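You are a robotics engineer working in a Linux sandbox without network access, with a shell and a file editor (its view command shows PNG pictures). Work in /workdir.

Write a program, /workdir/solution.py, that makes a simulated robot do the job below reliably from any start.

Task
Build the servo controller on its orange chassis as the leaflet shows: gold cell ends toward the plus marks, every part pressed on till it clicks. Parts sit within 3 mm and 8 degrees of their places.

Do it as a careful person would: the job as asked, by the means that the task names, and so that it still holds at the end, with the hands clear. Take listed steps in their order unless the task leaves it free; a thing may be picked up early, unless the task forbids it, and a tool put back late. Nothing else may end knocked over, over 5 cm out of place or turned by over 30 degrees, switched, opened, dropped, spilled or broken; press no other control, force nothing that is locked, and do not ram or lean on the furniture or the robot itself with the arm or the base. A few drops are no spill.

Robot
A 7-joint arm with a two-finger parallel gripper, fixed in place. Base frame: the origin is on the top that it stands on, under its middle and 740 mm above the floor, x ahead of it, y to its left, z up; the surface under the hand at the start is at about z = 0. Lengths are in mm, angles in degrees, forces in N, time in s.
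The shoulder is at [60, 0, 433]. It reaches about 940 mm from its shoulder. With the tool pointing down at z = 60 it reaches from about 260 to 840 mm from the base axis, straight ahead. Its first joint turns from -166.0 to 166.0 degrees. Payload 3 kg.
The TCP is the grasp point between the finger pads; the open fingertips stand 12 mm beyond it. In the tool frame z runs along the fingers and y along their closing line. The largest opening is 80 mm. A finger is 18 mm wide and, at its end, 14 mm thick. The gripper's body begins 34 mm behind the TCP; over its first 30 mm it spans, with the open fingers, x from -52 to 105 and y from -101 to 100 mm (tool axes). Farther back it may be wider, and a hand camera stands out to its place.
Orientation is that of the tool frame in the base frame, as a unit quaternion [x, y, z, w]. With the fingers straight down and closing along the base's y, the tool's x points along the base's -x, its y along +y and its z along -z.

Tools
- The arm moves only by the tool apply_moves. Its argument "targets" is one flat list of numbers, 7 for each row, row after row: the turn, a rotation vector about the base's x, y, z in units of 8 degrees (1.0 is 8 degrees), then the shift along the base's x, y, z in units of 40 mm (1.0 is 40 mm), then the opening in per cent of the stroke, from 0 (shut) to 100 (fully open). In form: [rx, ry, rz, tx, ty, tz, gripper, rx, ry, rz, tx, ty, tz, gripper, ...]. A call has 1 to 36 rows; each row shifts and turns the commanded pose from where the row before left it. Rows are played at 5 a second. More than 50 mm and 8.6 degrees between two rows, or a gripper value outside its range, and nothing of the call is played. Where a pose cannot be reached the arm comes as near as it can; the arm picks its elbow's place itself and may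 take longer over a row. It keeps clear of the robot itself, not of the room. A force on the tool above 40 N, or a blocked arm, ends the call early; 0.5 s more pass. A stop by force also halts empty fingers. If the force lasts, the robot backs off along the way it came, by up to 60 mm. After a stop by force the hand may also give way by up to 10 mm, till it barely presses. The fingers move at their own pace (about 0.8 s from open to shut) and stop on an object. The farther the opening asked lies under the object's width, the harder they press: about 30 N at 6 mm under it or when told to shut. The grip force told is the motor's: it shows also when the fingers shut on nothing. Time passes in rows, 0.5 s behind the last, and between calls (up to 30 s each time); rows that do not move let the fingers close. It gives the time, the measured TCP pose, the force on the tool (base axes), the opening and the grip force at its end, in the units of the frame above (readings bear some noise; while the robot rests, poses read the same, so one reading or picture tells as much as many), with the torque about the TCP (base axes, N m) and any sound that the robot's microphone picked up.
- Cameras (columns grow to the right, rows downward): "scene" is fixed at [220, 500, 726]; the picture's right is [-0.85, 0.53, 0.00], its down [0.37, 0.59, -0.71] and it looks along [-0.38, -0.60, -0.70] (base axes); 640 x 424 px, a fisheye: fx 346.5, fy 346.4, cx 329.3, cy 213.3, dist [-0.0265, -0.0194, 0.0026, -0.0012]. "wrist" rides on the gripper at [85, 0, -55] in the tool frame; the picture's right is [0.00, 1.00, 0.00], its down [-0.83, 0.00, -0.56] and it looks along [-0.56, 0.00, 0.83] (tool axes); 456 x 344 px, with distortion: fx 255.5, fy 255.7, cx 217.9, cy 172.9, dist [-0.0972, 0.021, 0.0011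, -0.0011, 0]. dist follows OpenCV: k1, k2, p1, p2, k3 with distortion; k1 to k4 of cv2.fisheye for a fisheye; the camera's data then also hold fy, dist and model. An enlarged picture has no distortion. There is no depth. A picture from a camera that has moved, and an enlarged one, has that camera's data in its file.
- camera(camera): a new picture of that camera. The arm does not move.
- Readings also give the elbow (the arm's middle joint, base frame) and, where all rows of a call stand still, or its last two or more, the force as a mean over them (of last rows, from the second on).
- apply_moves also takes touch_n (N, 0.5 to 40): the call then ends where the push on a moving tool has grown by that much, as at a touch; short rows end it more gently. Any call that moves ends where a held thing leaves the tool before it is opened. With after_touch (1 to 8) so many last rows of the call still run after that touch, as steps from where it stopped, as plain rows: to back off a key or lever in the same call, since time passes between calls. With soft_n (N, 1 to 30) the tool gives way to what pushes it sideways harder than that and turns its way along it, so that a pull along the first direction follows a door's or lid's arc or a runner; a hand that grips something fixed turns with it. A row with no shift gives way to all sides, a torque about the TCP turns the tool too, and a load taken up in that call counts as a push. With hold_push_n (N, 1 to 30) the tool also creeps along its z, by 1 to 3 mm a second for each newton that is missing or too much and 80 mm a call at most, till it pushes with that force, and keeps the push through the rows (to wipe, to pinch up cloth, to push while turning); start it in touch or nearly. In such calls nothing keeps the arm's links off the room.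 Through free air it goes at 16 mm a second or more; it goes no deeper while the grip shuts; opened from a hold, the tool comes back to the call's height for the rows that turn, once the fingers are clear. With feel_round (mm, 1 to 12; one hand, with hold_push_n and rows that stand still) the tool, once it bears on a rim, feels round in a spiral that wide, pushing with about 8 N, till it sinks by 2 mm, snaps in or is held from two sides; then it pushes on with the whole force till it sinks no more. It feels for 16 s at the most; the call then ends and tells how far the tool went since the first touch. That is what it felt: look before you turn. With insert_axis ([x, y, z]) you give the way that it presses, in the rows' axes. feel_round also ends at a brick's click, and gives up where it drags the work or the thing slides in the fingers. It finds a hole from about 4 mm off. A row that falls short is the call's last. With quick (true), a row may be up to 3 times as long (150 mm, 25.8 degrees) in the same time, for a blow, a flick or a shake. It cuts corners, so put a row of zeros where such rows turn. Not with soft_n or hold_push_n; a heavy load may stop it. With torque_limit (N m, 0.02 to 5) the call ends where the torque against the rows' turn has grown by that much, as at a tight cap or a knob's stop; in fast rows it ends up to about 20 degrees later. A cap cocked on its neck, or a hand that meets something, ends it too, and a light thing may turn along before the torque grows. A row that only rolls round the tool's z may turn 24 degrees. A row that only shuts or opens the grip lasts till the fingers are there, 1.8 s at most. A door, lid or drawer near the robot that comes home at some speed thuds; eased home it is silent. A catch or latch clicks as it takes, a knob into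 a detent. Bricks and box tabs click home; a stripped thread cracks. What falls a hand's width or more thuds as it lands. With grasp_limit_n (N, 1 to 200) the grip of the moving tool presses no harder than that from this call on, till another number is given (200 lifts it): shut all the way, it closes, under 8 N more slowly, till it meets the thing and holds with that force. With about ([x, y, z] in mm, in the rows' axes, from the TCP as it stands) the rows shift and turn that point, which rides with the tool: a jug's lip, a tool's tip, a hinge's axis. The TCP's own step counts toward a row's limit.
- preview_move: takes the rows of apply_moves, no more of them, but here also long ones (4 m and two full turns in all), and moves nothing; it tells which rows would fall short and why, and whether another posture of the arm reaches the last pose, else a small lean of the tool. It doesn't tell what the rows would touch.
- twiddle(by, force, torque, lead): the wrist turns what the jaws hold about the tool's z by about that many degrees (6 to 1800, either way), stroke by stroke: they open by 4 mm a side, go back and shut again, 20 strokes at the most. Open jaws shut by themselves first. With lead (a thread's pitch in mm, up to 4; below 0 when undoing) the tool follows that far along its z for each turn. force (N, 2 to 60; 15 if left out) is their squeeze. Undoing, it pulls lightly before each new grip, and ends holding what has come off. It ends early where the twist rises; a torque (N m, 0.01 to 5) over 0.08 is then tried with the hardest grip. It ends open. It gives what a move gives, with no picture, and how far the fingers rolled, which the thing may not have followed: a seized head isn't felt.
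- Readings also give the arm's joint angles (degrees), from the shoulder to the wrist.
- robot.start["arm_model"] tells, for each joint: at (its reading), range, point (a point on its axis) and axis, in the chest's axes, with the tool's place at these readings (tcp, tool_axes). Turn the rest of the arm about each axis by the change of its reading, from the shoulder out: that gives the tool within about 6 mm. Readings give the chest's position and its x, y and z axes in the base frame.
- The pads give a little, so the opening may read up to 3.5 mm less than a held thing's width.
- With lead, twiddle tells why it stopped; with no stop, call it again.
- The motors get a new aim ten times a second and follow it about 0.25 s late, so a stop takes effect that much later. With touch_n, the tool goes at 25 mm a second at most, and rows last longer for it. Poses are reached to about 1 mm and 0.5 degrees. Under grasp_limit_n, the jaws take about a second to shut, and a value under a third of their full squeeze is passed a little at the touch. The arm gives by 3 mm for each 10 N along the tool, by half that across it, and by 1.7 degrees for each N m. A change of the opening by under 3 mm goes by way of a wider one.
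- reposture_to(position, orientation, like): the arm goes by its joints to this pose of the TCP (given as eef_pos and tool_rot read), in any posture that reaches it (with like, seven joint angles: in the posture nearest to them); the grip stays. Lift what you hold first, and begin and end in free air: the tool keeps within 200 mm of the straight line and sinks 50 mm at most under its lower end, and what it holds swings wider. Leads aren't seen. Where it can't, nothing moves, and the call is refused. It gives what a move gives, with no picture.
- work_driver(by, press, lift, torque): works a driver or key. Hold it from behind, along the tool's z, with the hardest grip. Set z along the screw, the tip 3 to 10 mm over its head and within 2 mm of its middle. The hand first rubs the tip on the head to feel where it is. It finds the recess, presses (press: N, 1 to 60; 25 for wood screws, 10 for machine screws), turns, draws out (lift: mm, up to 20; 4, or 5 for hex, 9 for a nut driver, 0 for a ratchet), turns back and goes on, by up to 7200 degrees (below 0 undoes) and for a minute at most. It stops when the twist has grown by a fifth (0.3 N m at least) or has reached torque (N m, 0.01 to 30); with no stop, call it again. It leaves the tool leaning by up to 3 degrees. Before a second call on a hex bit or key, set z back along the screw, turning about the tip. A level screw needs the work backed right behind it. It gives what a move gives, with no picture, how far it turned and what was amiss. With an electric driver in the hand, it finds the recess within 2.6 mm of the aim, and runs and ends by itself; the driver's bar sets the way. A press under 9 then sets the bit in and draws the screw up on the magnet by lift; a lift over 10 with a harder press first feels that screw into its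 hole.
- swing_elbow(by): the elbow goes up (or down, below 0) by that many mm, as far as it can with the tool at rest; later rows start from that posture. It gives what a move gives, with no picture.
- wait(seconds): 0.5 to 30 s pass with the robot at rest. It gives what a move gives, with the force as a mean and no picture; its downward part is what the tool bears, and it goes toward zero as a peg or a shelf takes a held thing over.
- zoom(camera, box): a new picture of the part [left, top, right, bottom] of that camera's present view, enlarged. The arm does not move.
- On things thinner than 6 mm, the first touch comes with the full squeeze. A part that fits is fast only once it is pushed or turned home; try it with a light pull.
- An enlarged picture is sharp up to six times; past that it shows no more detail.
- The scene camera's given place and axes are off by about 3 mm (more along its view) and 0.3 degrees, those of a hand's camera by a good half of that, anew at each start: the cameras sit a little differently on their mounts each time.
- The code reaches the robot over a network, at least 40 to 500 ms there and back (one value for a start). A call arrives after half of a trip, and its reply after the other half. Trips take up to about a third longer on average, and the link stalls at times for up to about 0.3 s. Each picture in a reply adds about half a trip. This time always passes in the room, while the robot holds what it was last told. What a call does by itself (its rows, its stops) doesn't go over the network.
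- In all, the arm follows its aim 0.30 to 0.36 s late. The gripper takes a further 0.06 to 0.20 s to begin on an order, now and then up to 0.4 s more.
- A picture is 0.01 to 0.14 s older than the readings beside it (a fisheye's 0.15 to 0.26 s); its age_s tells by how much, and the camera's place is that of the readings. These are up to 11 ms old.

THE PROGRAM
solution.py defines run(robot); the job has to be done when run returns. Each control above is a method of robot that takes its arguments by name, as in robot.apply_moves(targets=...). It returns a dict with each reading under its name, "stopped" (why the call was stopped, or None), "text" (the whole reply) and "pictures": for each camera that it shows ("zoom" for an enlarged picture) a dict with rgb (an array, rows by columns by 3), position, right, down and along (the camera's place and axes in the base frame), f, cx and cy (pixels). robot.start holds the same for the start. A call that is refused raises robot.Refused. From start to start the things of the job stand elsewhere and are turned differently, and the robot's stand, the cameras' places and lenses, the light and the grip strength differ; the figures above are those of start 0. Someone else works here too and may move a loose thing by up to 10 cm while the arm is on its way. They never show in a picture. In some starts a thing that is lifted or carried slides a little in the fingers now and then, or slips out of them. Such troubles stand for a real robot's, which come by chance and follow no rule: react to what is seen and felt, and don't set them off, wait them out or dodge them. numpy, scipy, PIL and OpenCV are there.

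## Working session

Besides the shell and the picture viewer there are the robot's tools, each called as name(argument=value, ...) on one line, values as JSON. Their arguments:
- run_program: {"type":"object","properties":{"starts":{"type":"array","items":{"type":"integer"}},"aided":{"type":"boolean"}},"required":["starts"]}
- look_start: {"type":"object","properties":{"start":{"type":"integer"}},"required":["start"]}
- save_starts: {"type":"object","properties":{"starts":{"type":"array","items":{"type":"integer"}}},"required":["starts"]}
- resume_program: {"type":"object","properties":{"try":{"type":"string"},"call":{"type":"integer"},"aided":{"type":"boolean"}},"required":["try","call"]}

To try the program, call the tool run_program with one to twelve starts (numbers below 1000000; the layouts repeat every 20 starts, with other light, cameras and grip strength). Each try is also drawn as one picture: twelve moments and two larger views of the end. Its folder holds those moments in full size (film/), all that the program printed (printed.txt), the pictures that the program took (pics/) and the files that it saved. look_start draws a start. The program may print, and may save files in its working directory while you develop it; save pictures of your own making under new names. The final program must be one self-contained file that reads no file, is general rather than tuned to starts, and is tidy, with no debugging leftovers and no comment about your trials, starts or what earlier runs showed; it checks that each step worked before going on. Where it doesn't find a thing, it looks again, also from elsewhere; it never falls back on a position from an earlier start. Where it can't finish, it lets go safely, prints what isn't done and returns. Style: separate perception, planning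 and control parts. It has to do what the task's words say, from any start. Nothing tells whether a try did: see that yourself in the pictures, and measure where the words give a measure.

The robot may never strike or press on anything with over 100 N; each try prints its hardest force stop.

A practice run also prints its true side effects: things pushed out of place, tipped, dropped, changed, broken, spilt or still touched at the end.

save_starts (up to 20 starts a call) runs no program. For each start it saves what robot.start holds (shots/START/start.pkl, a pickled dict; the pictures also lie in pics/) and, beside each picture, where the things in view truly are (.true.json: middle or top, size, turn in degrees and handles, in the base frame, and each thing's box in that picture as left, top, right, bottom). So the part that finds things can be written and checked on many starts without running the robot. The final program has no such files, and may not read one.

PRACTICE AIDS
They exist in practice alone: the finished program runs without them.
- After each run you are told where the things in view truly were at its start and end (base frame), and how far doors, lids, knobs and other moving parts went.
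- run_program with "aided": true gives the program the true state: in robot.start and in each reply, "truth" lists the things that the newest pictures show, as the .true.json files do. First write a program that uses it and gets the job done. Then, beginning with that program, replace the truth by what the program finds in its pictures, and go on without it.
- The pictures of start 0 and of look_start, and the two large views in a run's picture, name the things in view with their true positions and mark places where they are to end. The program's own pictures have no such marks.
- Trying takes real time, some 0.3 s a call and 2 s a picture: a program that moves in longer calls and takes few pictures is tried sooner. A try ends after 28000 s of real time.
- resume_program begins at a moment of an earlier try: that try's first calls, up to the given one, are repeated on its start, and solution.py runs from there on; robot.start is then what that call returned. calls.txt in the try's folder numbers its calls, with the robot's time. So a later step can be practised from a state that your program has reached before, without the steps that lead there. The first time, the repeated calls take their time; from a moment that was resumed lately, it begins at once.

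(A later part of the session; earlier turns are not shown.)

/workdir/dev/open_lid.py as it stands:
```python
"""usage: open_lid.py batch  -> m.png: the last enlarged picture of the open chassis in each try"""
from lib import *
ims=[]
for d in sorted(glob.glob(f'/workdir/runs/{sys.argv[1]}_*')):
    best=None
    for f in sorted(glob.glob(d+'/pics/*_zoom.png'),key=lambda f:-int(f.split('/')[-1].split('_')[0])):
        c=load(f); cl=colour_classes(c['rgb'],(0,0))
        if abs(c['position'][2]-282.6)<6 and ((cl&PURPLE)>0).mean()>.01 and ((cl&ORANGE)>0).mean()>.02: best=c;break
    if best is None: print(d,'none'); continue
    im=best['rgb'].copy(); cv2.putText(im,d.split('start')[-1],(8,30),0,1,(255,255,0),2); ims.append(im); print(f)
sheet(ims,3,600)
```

run_program(starts=[220,221,222,223,224,225,226,227,228,229])

```text
start 220: the program ran to its end; ended at 1070 s after 704 calls; force stops 0; side effects: none; picture: runs/072_start220/film.png
truly, at the start (base frame, mm): main board middle [319.0, 287.0, 26.0], turned -163.0 degrees; display module middle [423.0, 185.0, 9.0], turned 52.0 degrees; driver module middle [398.0, 69.0, 11.0], turned -120.0 degrees; relay middle [172.0, 147.0, 11.0], turned -2.0 degrees; fuse middle [424.0, 128.0, 10.0], turned 91.0 degrees; terminal block middle [243.0, 151.0, 10.0], turned 152.0 degrees; buzzer middle [340.0, -200.0, 9.0], turned -177.0 degrees; lithium cell middle [397.0, 7.0, 9.0], turned -137.0 degrees; lithium cell middle [374.0, -137.0, 9.0], turned 117.0 degrees; controller hood middle [369.0, -402.0, 29.0], turned 153.0 degrees; knob middle [131.0, -354.0, 9.0], turned 161.0 degrees; servo controller leaflet middle [586.0, -50.0, 133.0], turned -90.0 degrees; counterweight middle [365.0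, 425.0, 7.0], turned -90.0 degrees; joint servo middle [282.0, 380.0, 16.0], turned 96.0 degrees; joint servo middle [278.0, 445.0, 16.0], turned -84.0 degrees; thumb nut middle [200.0, 365.0, 7.0], turned -90.0 degrees
truly, at the end (base frame, mm): main board middle [294.0, -50.0, 49.0], turned -90.0 degrees; display module middle [294.0, 10.0, 42.0], turned 90.0 degrees; driver module middle [294.0, -21.0, 43.0], turned -90.0 degrees; relay middle [294.0, -47.0, 44.0], turned 90.0 degrees; fuse middle [294.0, -69.0, 43.0], turned 90.0 degrees; terminal block middle [294.0, -91.0, 43.0], turned -90.0 degrees; controller hood middle [270.0, -50.0, 52.0], turned -90.0 degrees; knob middle [294.0, -117.0, 74.0], turned 78.0 degrees; cell rest middle [195.0, -230.0, 7.0], turned -90.0 degrees; servo controller leaflet middle [586.0, -50.0, 133.0], turned -90.0 degrees
truly, parts that move: forearm link turns from -30 (shut) to 45 (open) degrees: 25 at the start, 25 to 25 on the way, 25 at the end; lower arm link turns from -20 (shut) to 40 (open) degrees: 25 at the start, 25 to 25 on the way, 25 at the end
The servo controller is built.

start 221: the program ran to its end; ended at 1221 s after 722 calls; force stops 0; side effects: none; picture: runs/072_start221/film.png
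truly, at the start (base frame, mm): main board middle [169.0, 344.0, 26.0], turned -50.0 degrees; display module middle [3.0, 244.0, 9.0], turned -16.0 degrees; driver module middle [97.0, 311.0, 11.0], turned 47.0 degrees; relay middle [278.0, 367.0, 11.0], turned 76.0 degrees; fuse middle [416.0, 214.0, 10.0], turned -9.0 degrees; terminal block middle [382.0, 163.0, 10.0], turned 54.0 degrees; buzzer middle [279.0, 223.0, 9.0], turned 18.0 degrees; lithium cell middle [518.0, -156.0, 9.0], turned 163.0 degrees; lithium cell middle [380.0, -286.0, 9.0], turned -124.0 degrees; controller hood middle [583.0, -33.0, 29.0], turned -34.0 degrees; knob middle [417.0, -18.0, 9.0], turned 145.0 degrees; cell rest middle [371.0, -95.0, 7.0], turned -45.0 degrees; servo controller leaflet middle [520.0, 308.0, 133.0], turned -45.0 degrees
truly, at the end (base frame, mm): main board middle [314.0, 102.0, 49.0], turned -45.0 degrees; display module middle [271.0, 144.0, 42.0], turned -45.0 degrees; driver module middle [293.0, 122.0, 43.0], turned -45.0 degrees; relay middle [312.0, 104.0, 44.0], turned 135.0 degrees; fuse middle [327.0, 88.0, 43.0], turned -45.0 degrees; terminal block middle [343.0, 73.0, 43.0], turned -45.0 degrees; controller hood middle [297.0, 85.0, 52.0], turned -45.0 degrees; knob middle [361.0, 54.0, 74.0], turned 142.0 degrees; cell rest middle [371.0, -95.0, 7.0], turned -45.0 degrees; servo controller leaflet middle [520.0, 308.0, 133.0], turned -45.0 degrees
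Trouble with the hood: there is no clear way for the arm.
The servo controller is built.

start 222: the program ran to its end; ended at 1022 s after 733 calls; force stops 0; side effects: none; picture: runs/072_start222/film.png
truly, at the start (base frame, mm): main board middle [416.0, 229.0, 26.0], turned -88.0 degrees; display module middle [407.0, -94.0, 9.0], turned -50.0 degrees; driver module middle [364.0, 110.0, 11.0], turned -164.0 degrees; relay middle [174.0, 218.0, 11.0], turned 125.0 degrees; fuse middle [416.0, 32.0, 10.0], turned -106.0 degrees; terminal block middle [257.0, 126.0, 10.0], turned -77.0 degrees; lithium cell middle [289.0, -206.0, 9.0], turned -83.0 degrees; lithium cell middle [144.0, -351.0, 9.0], turned 71.0 degrees; controller hood middle [379.0, -408.0, 29.0], turned -120.0 degrees; knob middle [371.0, -171.0, 9.0], turned -163.0 degrees; servo controller leaflet middle [596.0, -77.0, 133.0], turned -90.0 degrees; cell rest middle [195.0, -230.0, 7.0], turned -90.0 degrees
truly, at the end (base frame, mm): main board middle [294.0, -50.0, 49.0], turned -90.0 degrees; display module middle [294.0, 10.0, 42.0], turned 90.0 degrees; driver module middle [294.0, -21.0, 43.0], turned -90.0 degrees; relay middle [294.0, -47.0, 44.0], turned -90.0 degrees; fuse middle [294.0, -69.0, 43.0], turned -90.0 degrees; terminal block middle [294.0, -91.0, 43.0], turned -90.0 degrees; controller hood middle [270.0, -50.0, 52.0], turned -90.0 degrees; knob middle [294.0, -117.0, 74.0], turned 113.0 degrees; cell rest middle [195.0, -230.0, 7.0], turned -90.0 degrees; servo controller leaflet middle [596.0, -77.0, 133.0], turned -90.0 degrees
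truly, parts that move: lower arm link turns from -20 (shut) to 40 (open) degrees: 25 at the start, 25 to 25 on the way, 25 at the end
The servo controller is built.

start 223: the program ran to its end; ended at 1103 s after 673 calls; force stops 0; side effects: none; picture: runs/072_start223/film.png
truly, at the start (base frame, mm): main board middle [395.0, -149.0, 26.0], turned 38.0 degrees; display module middle [273.0, 50.0, 9.0], turned -63.0 degrees; driver module middle [381.0, 1.0, 11.0], turned -71.0 degrees; relay middle [324.0, -93.0, 11.0], turned -143.0 degrees; fuse middle [253.0, -62.0, 10.0], turned -128.0 degrees; terminal block middle [383.0, 60.0, 10.0], turned -40.0 degrees; buzzer middle [110.0, -335.0, 9.0], turned 100.0 degrees; lithium cell middle [170.0, -419.0, 9.0], turned -115.0 degrees; lithium cell middle [254.0, -264.0, 9.0], turned -129.0 degrees; controller hood middle [30.0, -521.0, 29.0], turned 9.0 degrees; knob middle [8.0, -350.0, 9.0], turned -146.0 degrees; cell rest middle [11.0, -265.0, 7.0], turned -135.0 degrees; servo controller leaflet middle [431.0, -406.0, 133.0], turned -136.0 degrees
truly, at the end (base frame, mm): main board middle [208.0, -208.0, 49.0], turned -135.0 degrees; display module middle [250.0, -165.0, 42.0], turned 45.0 degrees; driver module middle [228.0, -187.0, 43.0], turned -135.0 degrees; relay middle [210.0, -206.0, 44.0], turned 45.0 degrees; fuse middle [194.0, -221.0, 43.0], turned 45.0 degrees; terminal block middle [179.0, -237.0, 43.0], turned 45.0 degrees; controller hood middle [191.0, -191.0, 52.0], turned -135.0 degrees; knob middle [160.0, -255.0, 74.0], turned 86.0 degrees; cell rest middle [11.0, -265.0, 7.0], turned -135.0 degrees; servo controller leaflet middle [431.0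, -406.0, 133.0], turned -136.0 degrees
truly, parts that move: forearm link turns from -30 (shut) to 45 (open) degrees: 25 at the start, 25 to 25 on the way, 25 at the end; lower arm link turns from -20 (shut) to 40 (open) degrees: 25 at the start, 25 to 25 on the way, 25 at the end
The relay is not where it was.
The servo controller is built.

start 224: the program ran to its end; ended at 1356 s after 754 calls; force stops 0; side effects: none; picture: runs/072_start224/film.png
truly, at the start (base frame, mm): main board middle [399.0, 218.0, 26.0], turned 83.0 degrees; display module middle [267.0, 389.0, 9.0], turned 118.0 degrees; driver module middle [279.0, 262.0, 11.0], turned 41.0 degrees; relay middle [407.0, 107.0, 11.0], turned 21.0 degrees; fuse middle [249.0, 217.0, 10.0], turned 117.0 degrees; terminal block middle [408.0, -14.0, 10.0], turned -34.0 degrees; lithium cell middle [195.0, -284.0, 9.0], turned 91.0 degrees; lithium cell middle [452.0, -180.0, 9.0], turned -122.0 degrees; controller hood middle [344.0, -194.0, 29.0], turned -92.0 degrees; knob middle [153.0, -248.0, 9.0], turned 151.0 degrees; servo controller leaflet middle [597.0, 45.0, 133.0], turned -90.0 degrees; cell rest middle [195.0, -130.0, 7.0], turned -90.0 degrees
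truly, at the end (base frame, mm): main board middle [294.0, 50.0, 49.0], turned -90.0 degrees; display module middle [294.0, 110.0, 42.0], turned 91.0 degrees; driver module middle [294.0, 79.0, 43.0], turned 90.0 degrees; relay middle [294.0, 53.0, 44.0], turned -89.0 degrees; fuse middle [294.0, 31.0, 43.0], turned 90.0 degrees; terminal block middle [294.0, 9.0, 43.0], turned -90.0 degrees; controller hood middle [270.0, 50.0, 52.0], turned -90.0 degrees; knob middle [294.0, -17.0, 74.0], turned 59.0 degrees; cell rest middle [195.0, -130.0, 7.0], turned -90.0 degrees; servo controller leaflet middle [597.0, 45.0, 133.0], turned -90.0 degrees
truly, parts that move: lower arm link turns from -20 (shut) to 40 (open) degrees: 25 at the start, 25 to 25 on the way, 25 at the end
Trouble with the second cell: the arm was stopped: the held thing left the tool; the commanded pose is now the measured one.
The second cell is no longer in the fingers.
The servo controller is built.

start 225: the program ran to its end; ended at 1113 s after 723 calls; force stops 0; side effects: none; picture: runs/072_start225/film.png
truly, at the start (base frame, mm): main board middle [438.0, 452.0, 26.0], turned -20.0 degrees; display module middle [360.0, 217.0, 9.0], turned 171.0 degrees; driver module middle [280.0, 365.0, 11.0], turned -160.0 degrees; relay middle [176.0, 409.0, 11.0], turned -68.0 degrees; fuse middle [316.0, 317.0, 10.0], turned 115.0 degrees; terminal block middle [437.0, 215.0, 10.0], turned 91.0 degrees; buzzer middle [148.0, 327.0, 9.0], turned -115.0 degrees; lithium cell middle [429.0, 36.0, 9.0], turned -153.0 degrees; controller hood middle [329.0, -241.0, 29.0], turned 14.0 degrees; knob middle [371.0, 93.0, 9.0], turned -108.0 degrees; thumb nut middle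 [200.0, 565.0, 7.0], turned -90.0 degrees; index pin middle [195.0, 635.0, 33.0], turned -90.0 degrees; joint servo middle [282.0, 580.0, 16.0], turned 96.0 degrees; pin stand middle [195.0, 635.0, 11.0], turned -90.0 degrees; joint servo middle [278.0, 645.0, 16.0], turned -84.0 degrees
truly, at the end (base frame, mm): main board middle [294.0, 150.0, 49.0], turned -90.0 degrees; display module middle [294.0, 210.0, 42.0], turned -90.0 degrees; driver module middle [294.0, 179.0, 43.0], turned -90.0 degrees; relay middle [294.0, 153.0, 44.0], turned -90.0 degrees; fuse middle [294.0, 131.0, 43.0], turned 90.0 degrees; terminal block middle [294.0, 109.0, 43.0], turned 90.0 degrees; controller hood middle [270.0, 150.0, 52.0], turned -90.0 degrees; knob middle [294.0, 83.0, 74.0], turned -167.0 degrees; cell rest middle [195.0, -30.0, 7.0], turned -90.0 degrees; servo controller leaflet middle [595.0, 161.0, 133.0], turned -91.0 degrees
Trouble with the second cell: the arm was stopped: the held thing left the tool; the commanded pose is now the measured one.
The second cell is no longer in the fingers.
Trouble with the hood: the arm was stopped: stopped in row 3: the held thing left the tool; the commanded pose is now the measured one.
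The hood is no longer in the fingers.
The servo controller is built.

start 226: the program ran to its end; ended at 1085 s after 746 calls; force stops 0; side effects: none; picture: runs/072_start226/film.png
truly, at the start (base frame, mm): main board middle [431.0, 469.0, 26.0], turned -74.0 degrees; display module middle [216.0, 440.0, 9.0], turned 162.0 degrees; driver module middle [323.0, 461.0, 11.0], turned 90.0 degrees; relay middle [330.0, 399.0, 11.0], turned -95.0 degrees; fuse middle [257.0, 617.0, 10.0], turned 91.0 degrees; terminal block middle [365.0, 129.0, 10.0], turned 160.0 degrees; buzzer middle [234.0, 543.0, 9.0], turned 86.0 degrees; lithium cell middle [240.0, -15.0, 9.0], turned 25.0 degrees; lithium cell middle [390.0, 296.0, 9.0], turned -69.0 degrees; controller hood middle [383.0, -44.0, 29.0], turned -78.0 degrees; knob middle [236.0, -97.0, 9.0], turned 50.0 degrees; thumb nut middle [200.0, 665.0, 7.0], turned -90.0 degrees; index pin middle [195.0, 735.0, 33.0], turned -90.0 degrees; joint servo middle [282.0, 680.0, 16.0], turned 96.0 degrees; pin stand middle [195.0, 735.0, 11.0], turned -90.0 degrees; joint servo middle [278.0, 745.0, 16.0], turned -84.0 degrees
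truly, at the end (base frame, mm): main board middle [294.0, 250.0, 49.0], turned -90.0 degrees; display module middle [294.0, 310.0, 42.0], turned 90.0 degrees; driver module middle [294.0, 279.0, 43.0], turned 90.0 degrees; relay middle [294.0, 253.0, 44.0], turned -90.0 degrees; fuse middle [294.0, 231.0, 43.0], turned 90.0 degrees; terminal block middle [294.0, 209.0, 43.0], turned 90.0 degrees; controller hood middle [270.0, 250.0, 52.0], turned -90.0 degrees; knob middle [294.0, 183.0, 74.0], turned -33.0 degrees; cell rest middle [195.0, 70.0, 7.0], turned -90.0 degrees; servo controller leaflet middle [595.0, 306.0, 133.0], turned -90.0 degrees
Could not look at [ 119. -335.]: there is no clear way for the arm
The servo controller is built.

start 227: the program ran to its end; ended at 1193 s after 729 calls; force stops 0; side effects: none; picture: runs/072_start227/film.png
truly, at the start (base frame, mm): main board middle [215.0, 298.0, 26.0], turned 31.0 degrees; display module middle [161.0, 90.0, 9.0], turned -137.0 degrees; driver module middle [266.0, 132.0, 11.0], turned 168.0 degrees; relay middle [372.0, 271.0, 11.0], turned -107.0 degrees; fuse middle [235.0, 94.0, 10.0], turned -57.0 degrees; terminal block middle [296.0, 223.0, 10.0], turned 132.0 degrees; buzzer middle [202.0, 168.0, 9.0], turned 48.0 degrees; lithium cell middle [590.0, -61.0, 9.0], turned 165.0 degrees; lithium cell middle [350.0, -133.0, 13.0], turned 150.0 degrees; controller hood middle [597.0, -267.0, 29.0], turned 153.0 degrees; knob middle [507.0, 38.0, 9.0], turned -23.0 degrees; servo controller leaflet middle [591.0, 237.0, 133.0], turned -45.0 degrees; cell rest middle [338.0, -154.0, 7.0], turned -30.0 degrees
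truly, at the end (base frame, mm): main board middle [385.0, 31.0, 49.0], turned -45.0 degrees; display module middle [342.0, 74.0, 42.0], turned 135.0 degrees; driver module middle [364.0, 52.0, 43.0], turned 135.0 degrees; relay middle [383.0, 33.0, 44.0], turned -45.0 degrees; fuse middle [398.0, 18.0, 43.0], turned -45.0 degrees; terminal block middle [414.0, 2.0, 43.0], turned 135.0 degrees; controller hood middle [368.0, 14.0, 52.0], turned -45.0 degrees; knob middle [432.0, -16.0, 74.0], turned -16.0 degrees; cell rest middle [338.0, -154.0, 7.0], turned -30.0 degrees; servo controller leaflet middle [591.0, 237.0, 133.0], turned -45.0 degrees
truly, parts that move: lower arm link turns from -20 (shut) to 40 (open) degrees: 25 at the start, 25 to 25 on the way, 25 at the end; forearm link turns from -30 (shut) to 45 (open) degrees: 25 at the start, 25 to 25 on the way, 25 at the end; arm turret turns from -135 (shut) to 45 (open) degrees: -90 at the start, -90 to -90 on the way, -90 at the end
The servo controller is built.

start 228: the program ran to its end; ended at 1148 s after 733 calls; force stops 0; side effects: none; picture: runs/072_start228/film.png
truly, at the start (base frame, mm): main board middle [400.0, 363.0, 26.0], turned -99.0 degrees; display module middle [368.0, 211.0, 9.0], turned 99.0 degrees; driver module middle [248.0, 417.0, 11.0], turned -125.0 degrees; relay middle [90.0, 366.0, 11.0], turned -115.0 degrees; fuse middle [526.0, 439.0, 10.0], turned -13.0 degrees; terminal block middle [413.0, 239.0, 10.0], turned 88.0 degrees; buzzer middle [166.0, 435.0, 9.0], turned -29.0 degrees; lithium cell middle [283.0, -28.0, 9.0], turned -82.0 degrees; lithium cell middle [188.0, -142.0, 9.0], turned 74.0 degrees; controller hood middle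 [428.0, -140.0, 29.0], turned 172.0 degrees; knob middle [442.0, 34.0, 9.0], turned -48.0 degrees; index pin middle [195.0, 635.0, 33.0], turned -90.0 degrees; thumb nut middle [200.0, 565.0, 7.0], turned -90.0 degrees; joint servo middle [282.0, 580.0, 16.0], turned 96.0 degrees; pin stand middle [195.0, 635.0, 11.0], turned -90.0 degrees; joint servo middle [278.0, 645.0, 16.0], turned -84.0 degrees
truly, at the end (base frame, mm): main board middle [294.0, 150.0, 49.0], turned -90.0 degrees; display module middle [294.0, 210.0, 42.0], turned 90.0 degrees; driver module middle [294.0, 179.0, 43.0], turned -90.0 degrees; relay middle [294.0, 153.0, 44.0], turned -90.0 degrees; fuse middle [294.0, 131.0, 43.0], turned 90.0 degrees; terminal block middle [294.0, 109.0, 43.0], turned 90.0 degrees; controller hood middle [270.0, 150.0, 52.0], turned -90.0 degrees; knob middle [294.0, 83.0, 74.0], turned -138.0 degrees; cell rest middle [195.0, -30.0, 7.0], turned -90.0 degrees; servo controller leaflet middle [587.0, 170.0, 133.0], turned -92.0 degrees
truly, parts that move: forearm link turns from -30 (shut) to 45 (open) degrees: 25 at the start, 25 to 25 on the way, 25 at the end
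The servo controller is built.

start 229: the program ran to its end; ended at 1092 s after 737 calls; force stops 0; side effects: none; picture: runs/072_start229/film.png
truly, at the start (base frame, mm): main board middle [593.0, 6.0, 26.0], turned -141.0 degrees; display module middle [313.0, 199.0, 9.0], turned -154.0 degrees; driver module middle [535.0, 123.0, 11.0], turned 77.0 degrees; relay middle [474.0, -162.0, 11.0], turned 158.0 degrees; fuse middle [387.0, 16.0, 10.0], turned 125.0 degrees; terminal block middle [466.0, -37.0, 10.0], turned -8.0 degrees; buzzer middle [288.0, 124.0, 9.0], turned 138.0 degrees; lithium cell middle [40.0, -256.0, 9.0], turned 49.0 degrees; lithium cell middle [366.0, -217.0, 9.0], turned 16.0 degrees; controller hood middle [175.0, -302.0, 29.0], turned -136.0 degrees; knob middle [288.0, -339.0, 9.0], turned 23.0 degrees; servo controller leaflet middle [535.0, -310.0, 133.0], turned -136.0 degrees; cell rest middle [117.0, -159.0, 7.0], turned -135.0 degrees
truly, at the end (base frame, mm): main board middle [314.0, -102.0, 49.0], turned -135.0 degrees; driver module middle [334.0, -81.0, 43.0], turned -135.0 degrees; relay middle [316.0, -100.0, 44.0], turned 45.0 degrees; fuse middle [300.0, -115.0, 43.0], turned 45.0 degrees; terminal block middle [285.0, -131.0, 43.0], turned -135.0 degrees; controller hood middle [297.0, -85.0, 52.0], turned -135.0 degrees; knob middle [267.0, -149.0, 74.0], turned -57.0 degrees; cell rest middle [117.0, -159.0, 7.0], turned -135.0 degrees; servo controller leaflet middle [535.0, -310.0, 133.0], turned -136.0 degrees
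truly, parts that move: forearm link turns from -30 (shut) to 45 (open) degrees: 25 at the start, 25 to 25 on the way, 25 at the end
Trouble with the fuse: the arm was stopped: the held thing left the tool; the commanded pose is now the measured one.
The fuse is no longer in the fingers.
The servo controller is built.
```

```bash
cd /workdir/dev; export OMP_NUM_THREADS=1 PYTHONPATH=.:$PYTHONPATH; python open_lid.py 072; cd ..; cmp solution.py runs/072_start229/solution.py && echo same; grep -n "self.parts" solution.py | head -4
```

```text
/workdir/runs/072_start220/pics/663_zoom.png
/workdir/runs/072_start221/pics/658_zoom.png
/workdir/runs/072_start222/pics/684_zoom.png
/workdir/runs/072_start223/pics/629_zoom.png
/workdir/runs/072_start224/pics/716_zoom.png
/workdir/runs/072_start225/pics/651_zoom.png
/workdir/runs/072_start226/pics/698_zoom.png
/workdir/runs/072_start227/pics/684_zoom.png
/workdir/runs/072_start228/pics/681_zoom.png
/workdir/runs/072_start229/pics/708_zoom.png
same
738:        self.parts, self.assembly, self.known, self.sightings, self.tried = parts, assembly, known, [], []
742:        for shape in sorted({part.shape for part in self.parts}, key=lambda shape: -shape.size.prod()):
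755:        return (found >= sum(part.shape is shape for part in self.parts)
771:        for part in self.parts:
```

View /workdir/dev/m.png

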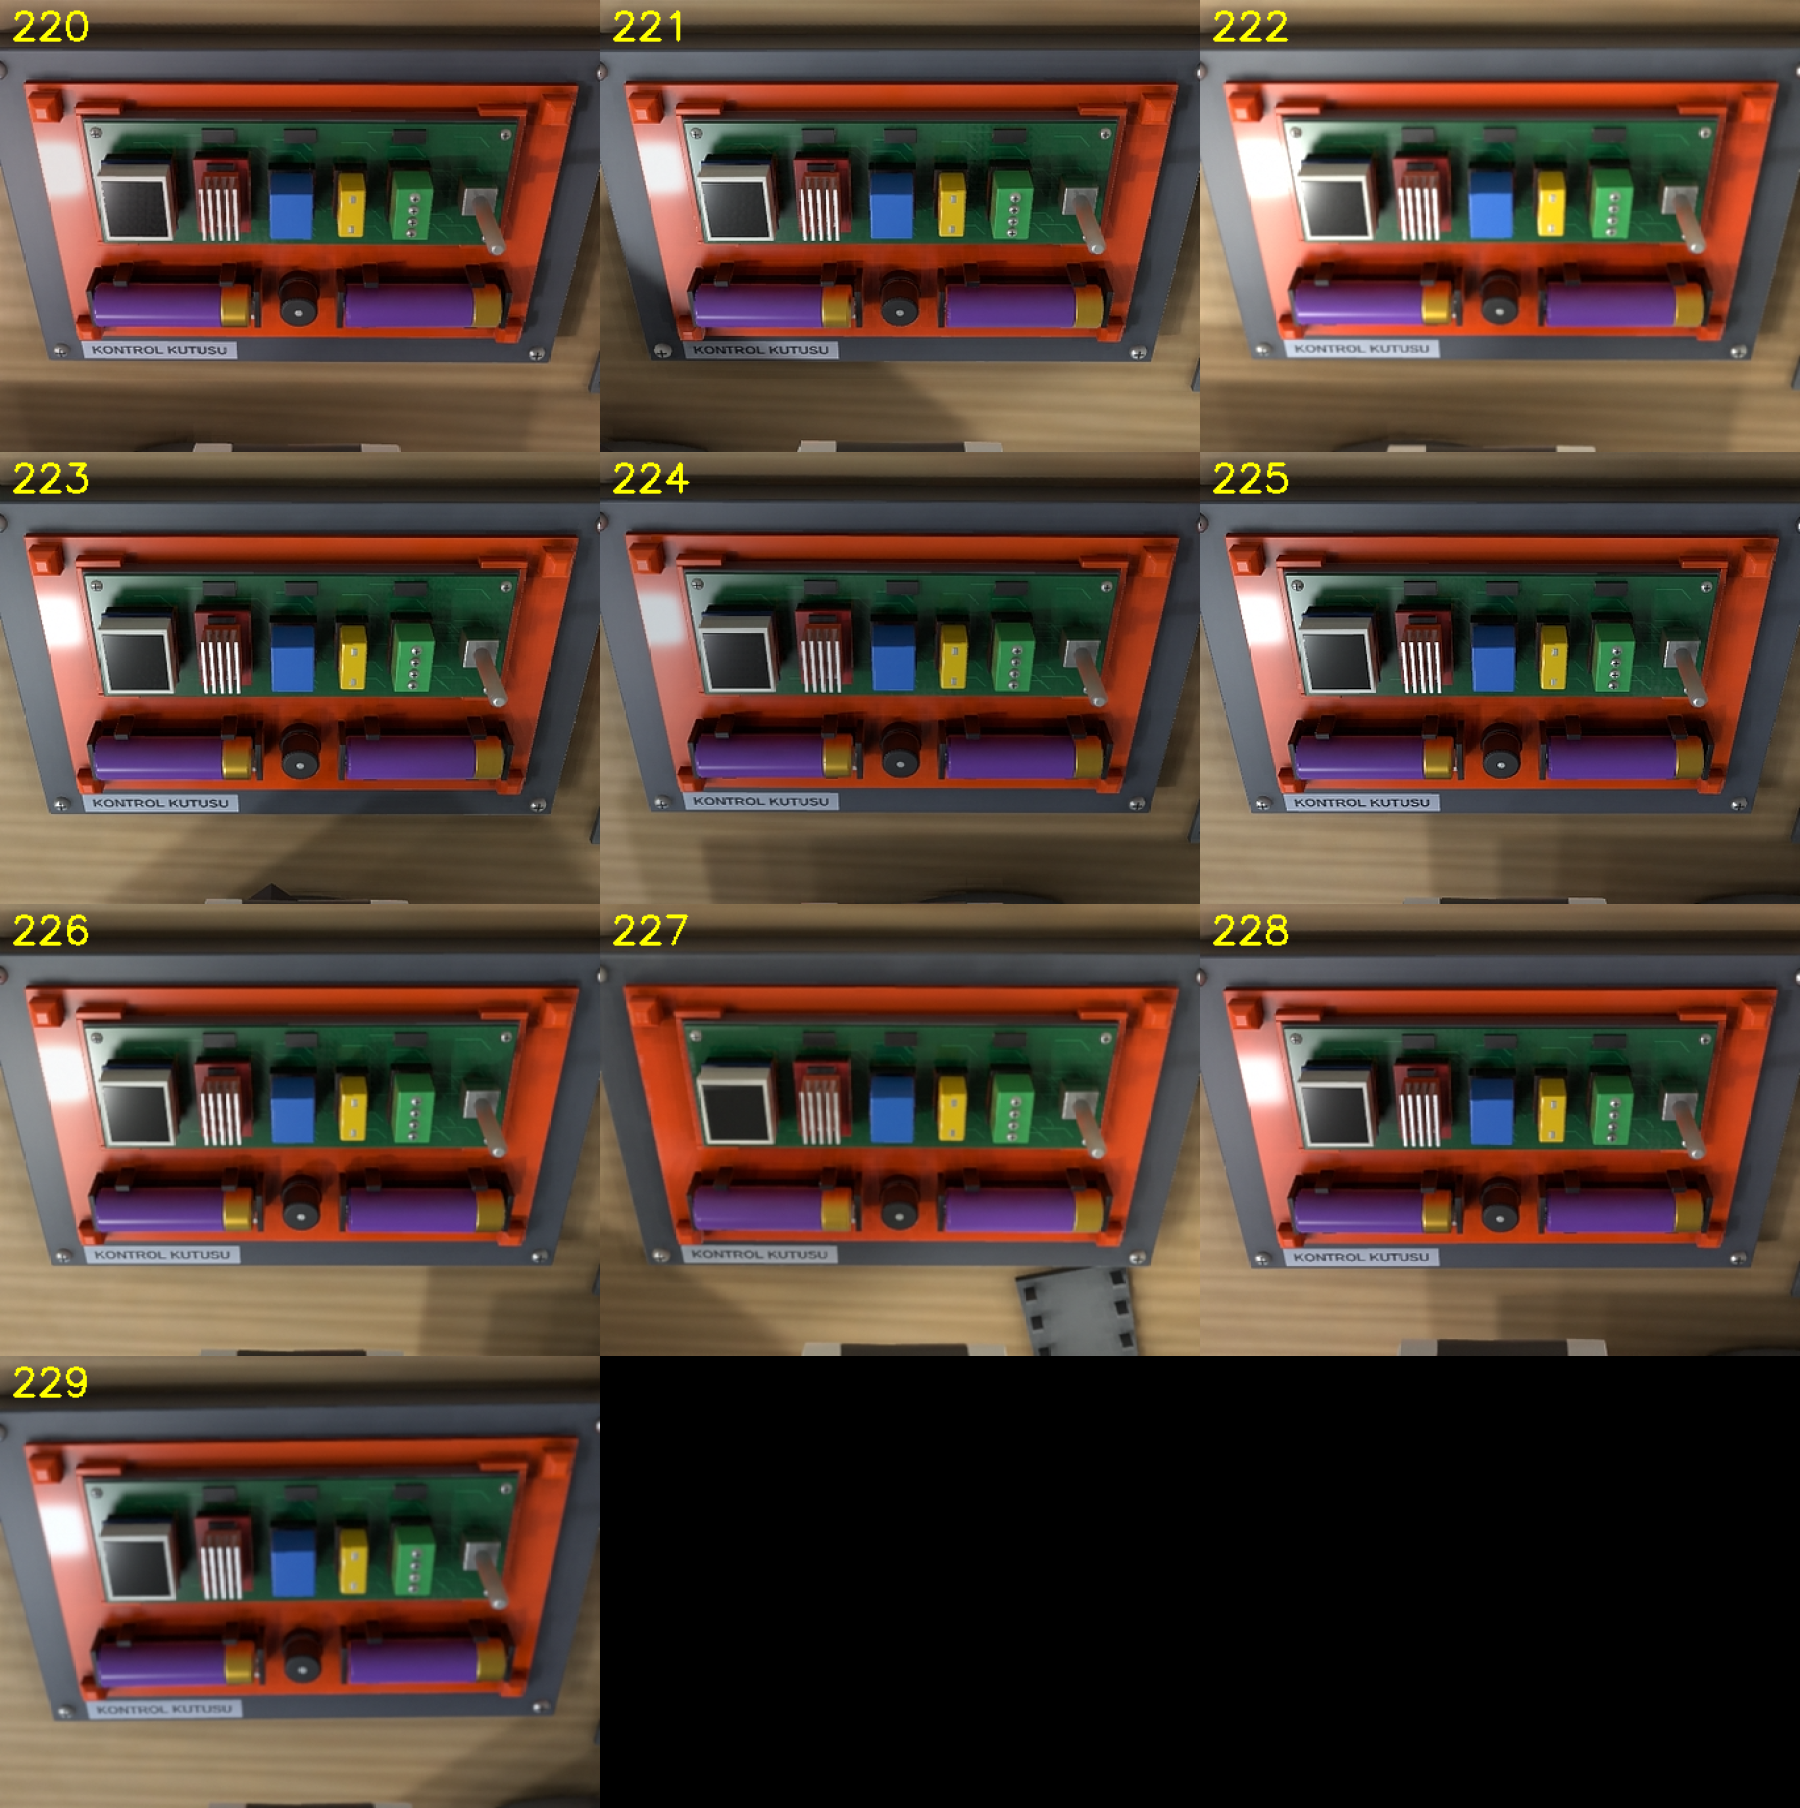

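View /workdir/runs/072_start229/film.png

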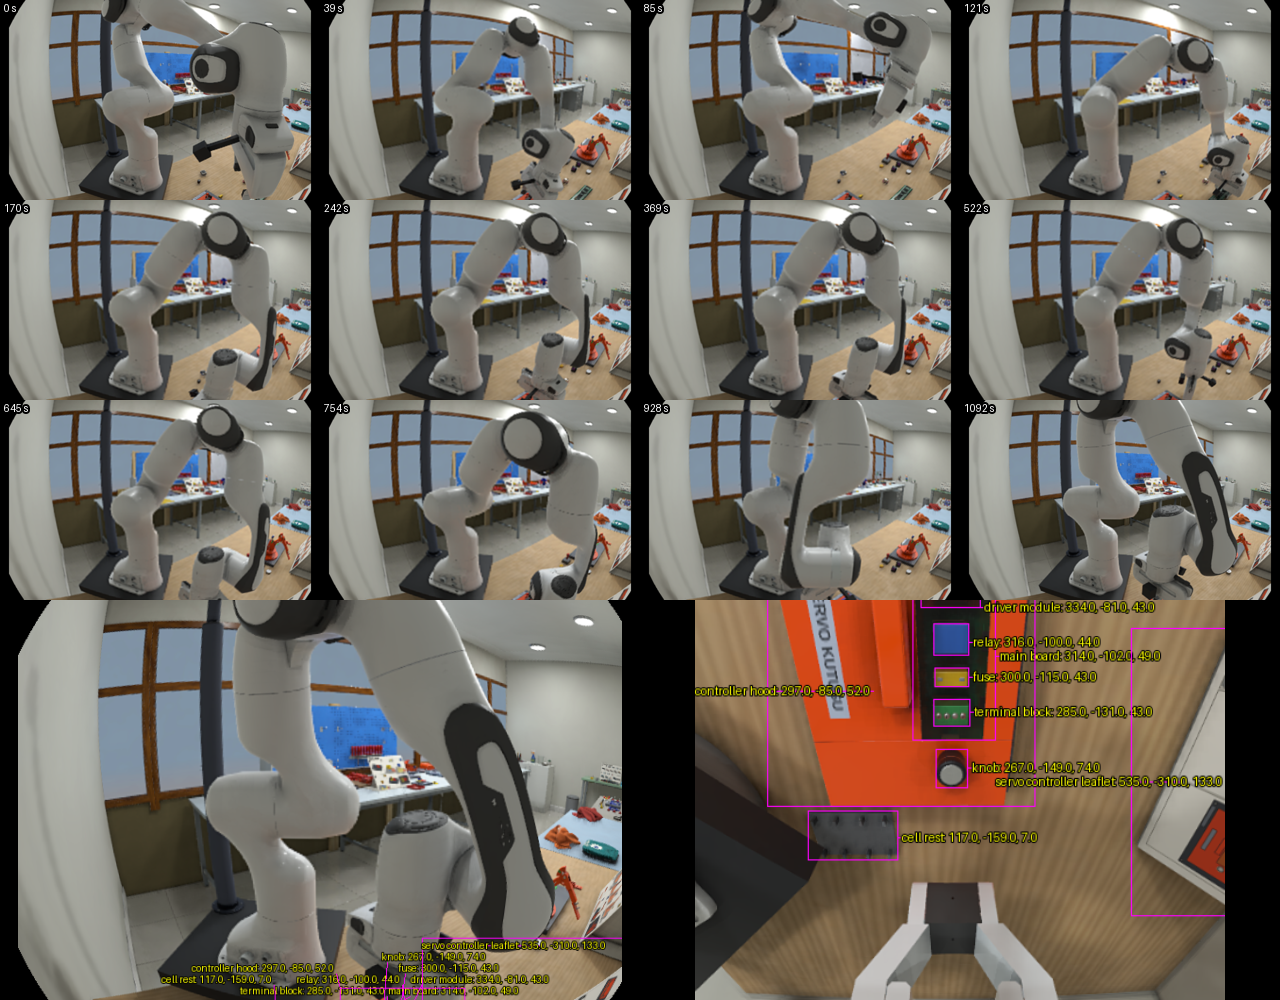

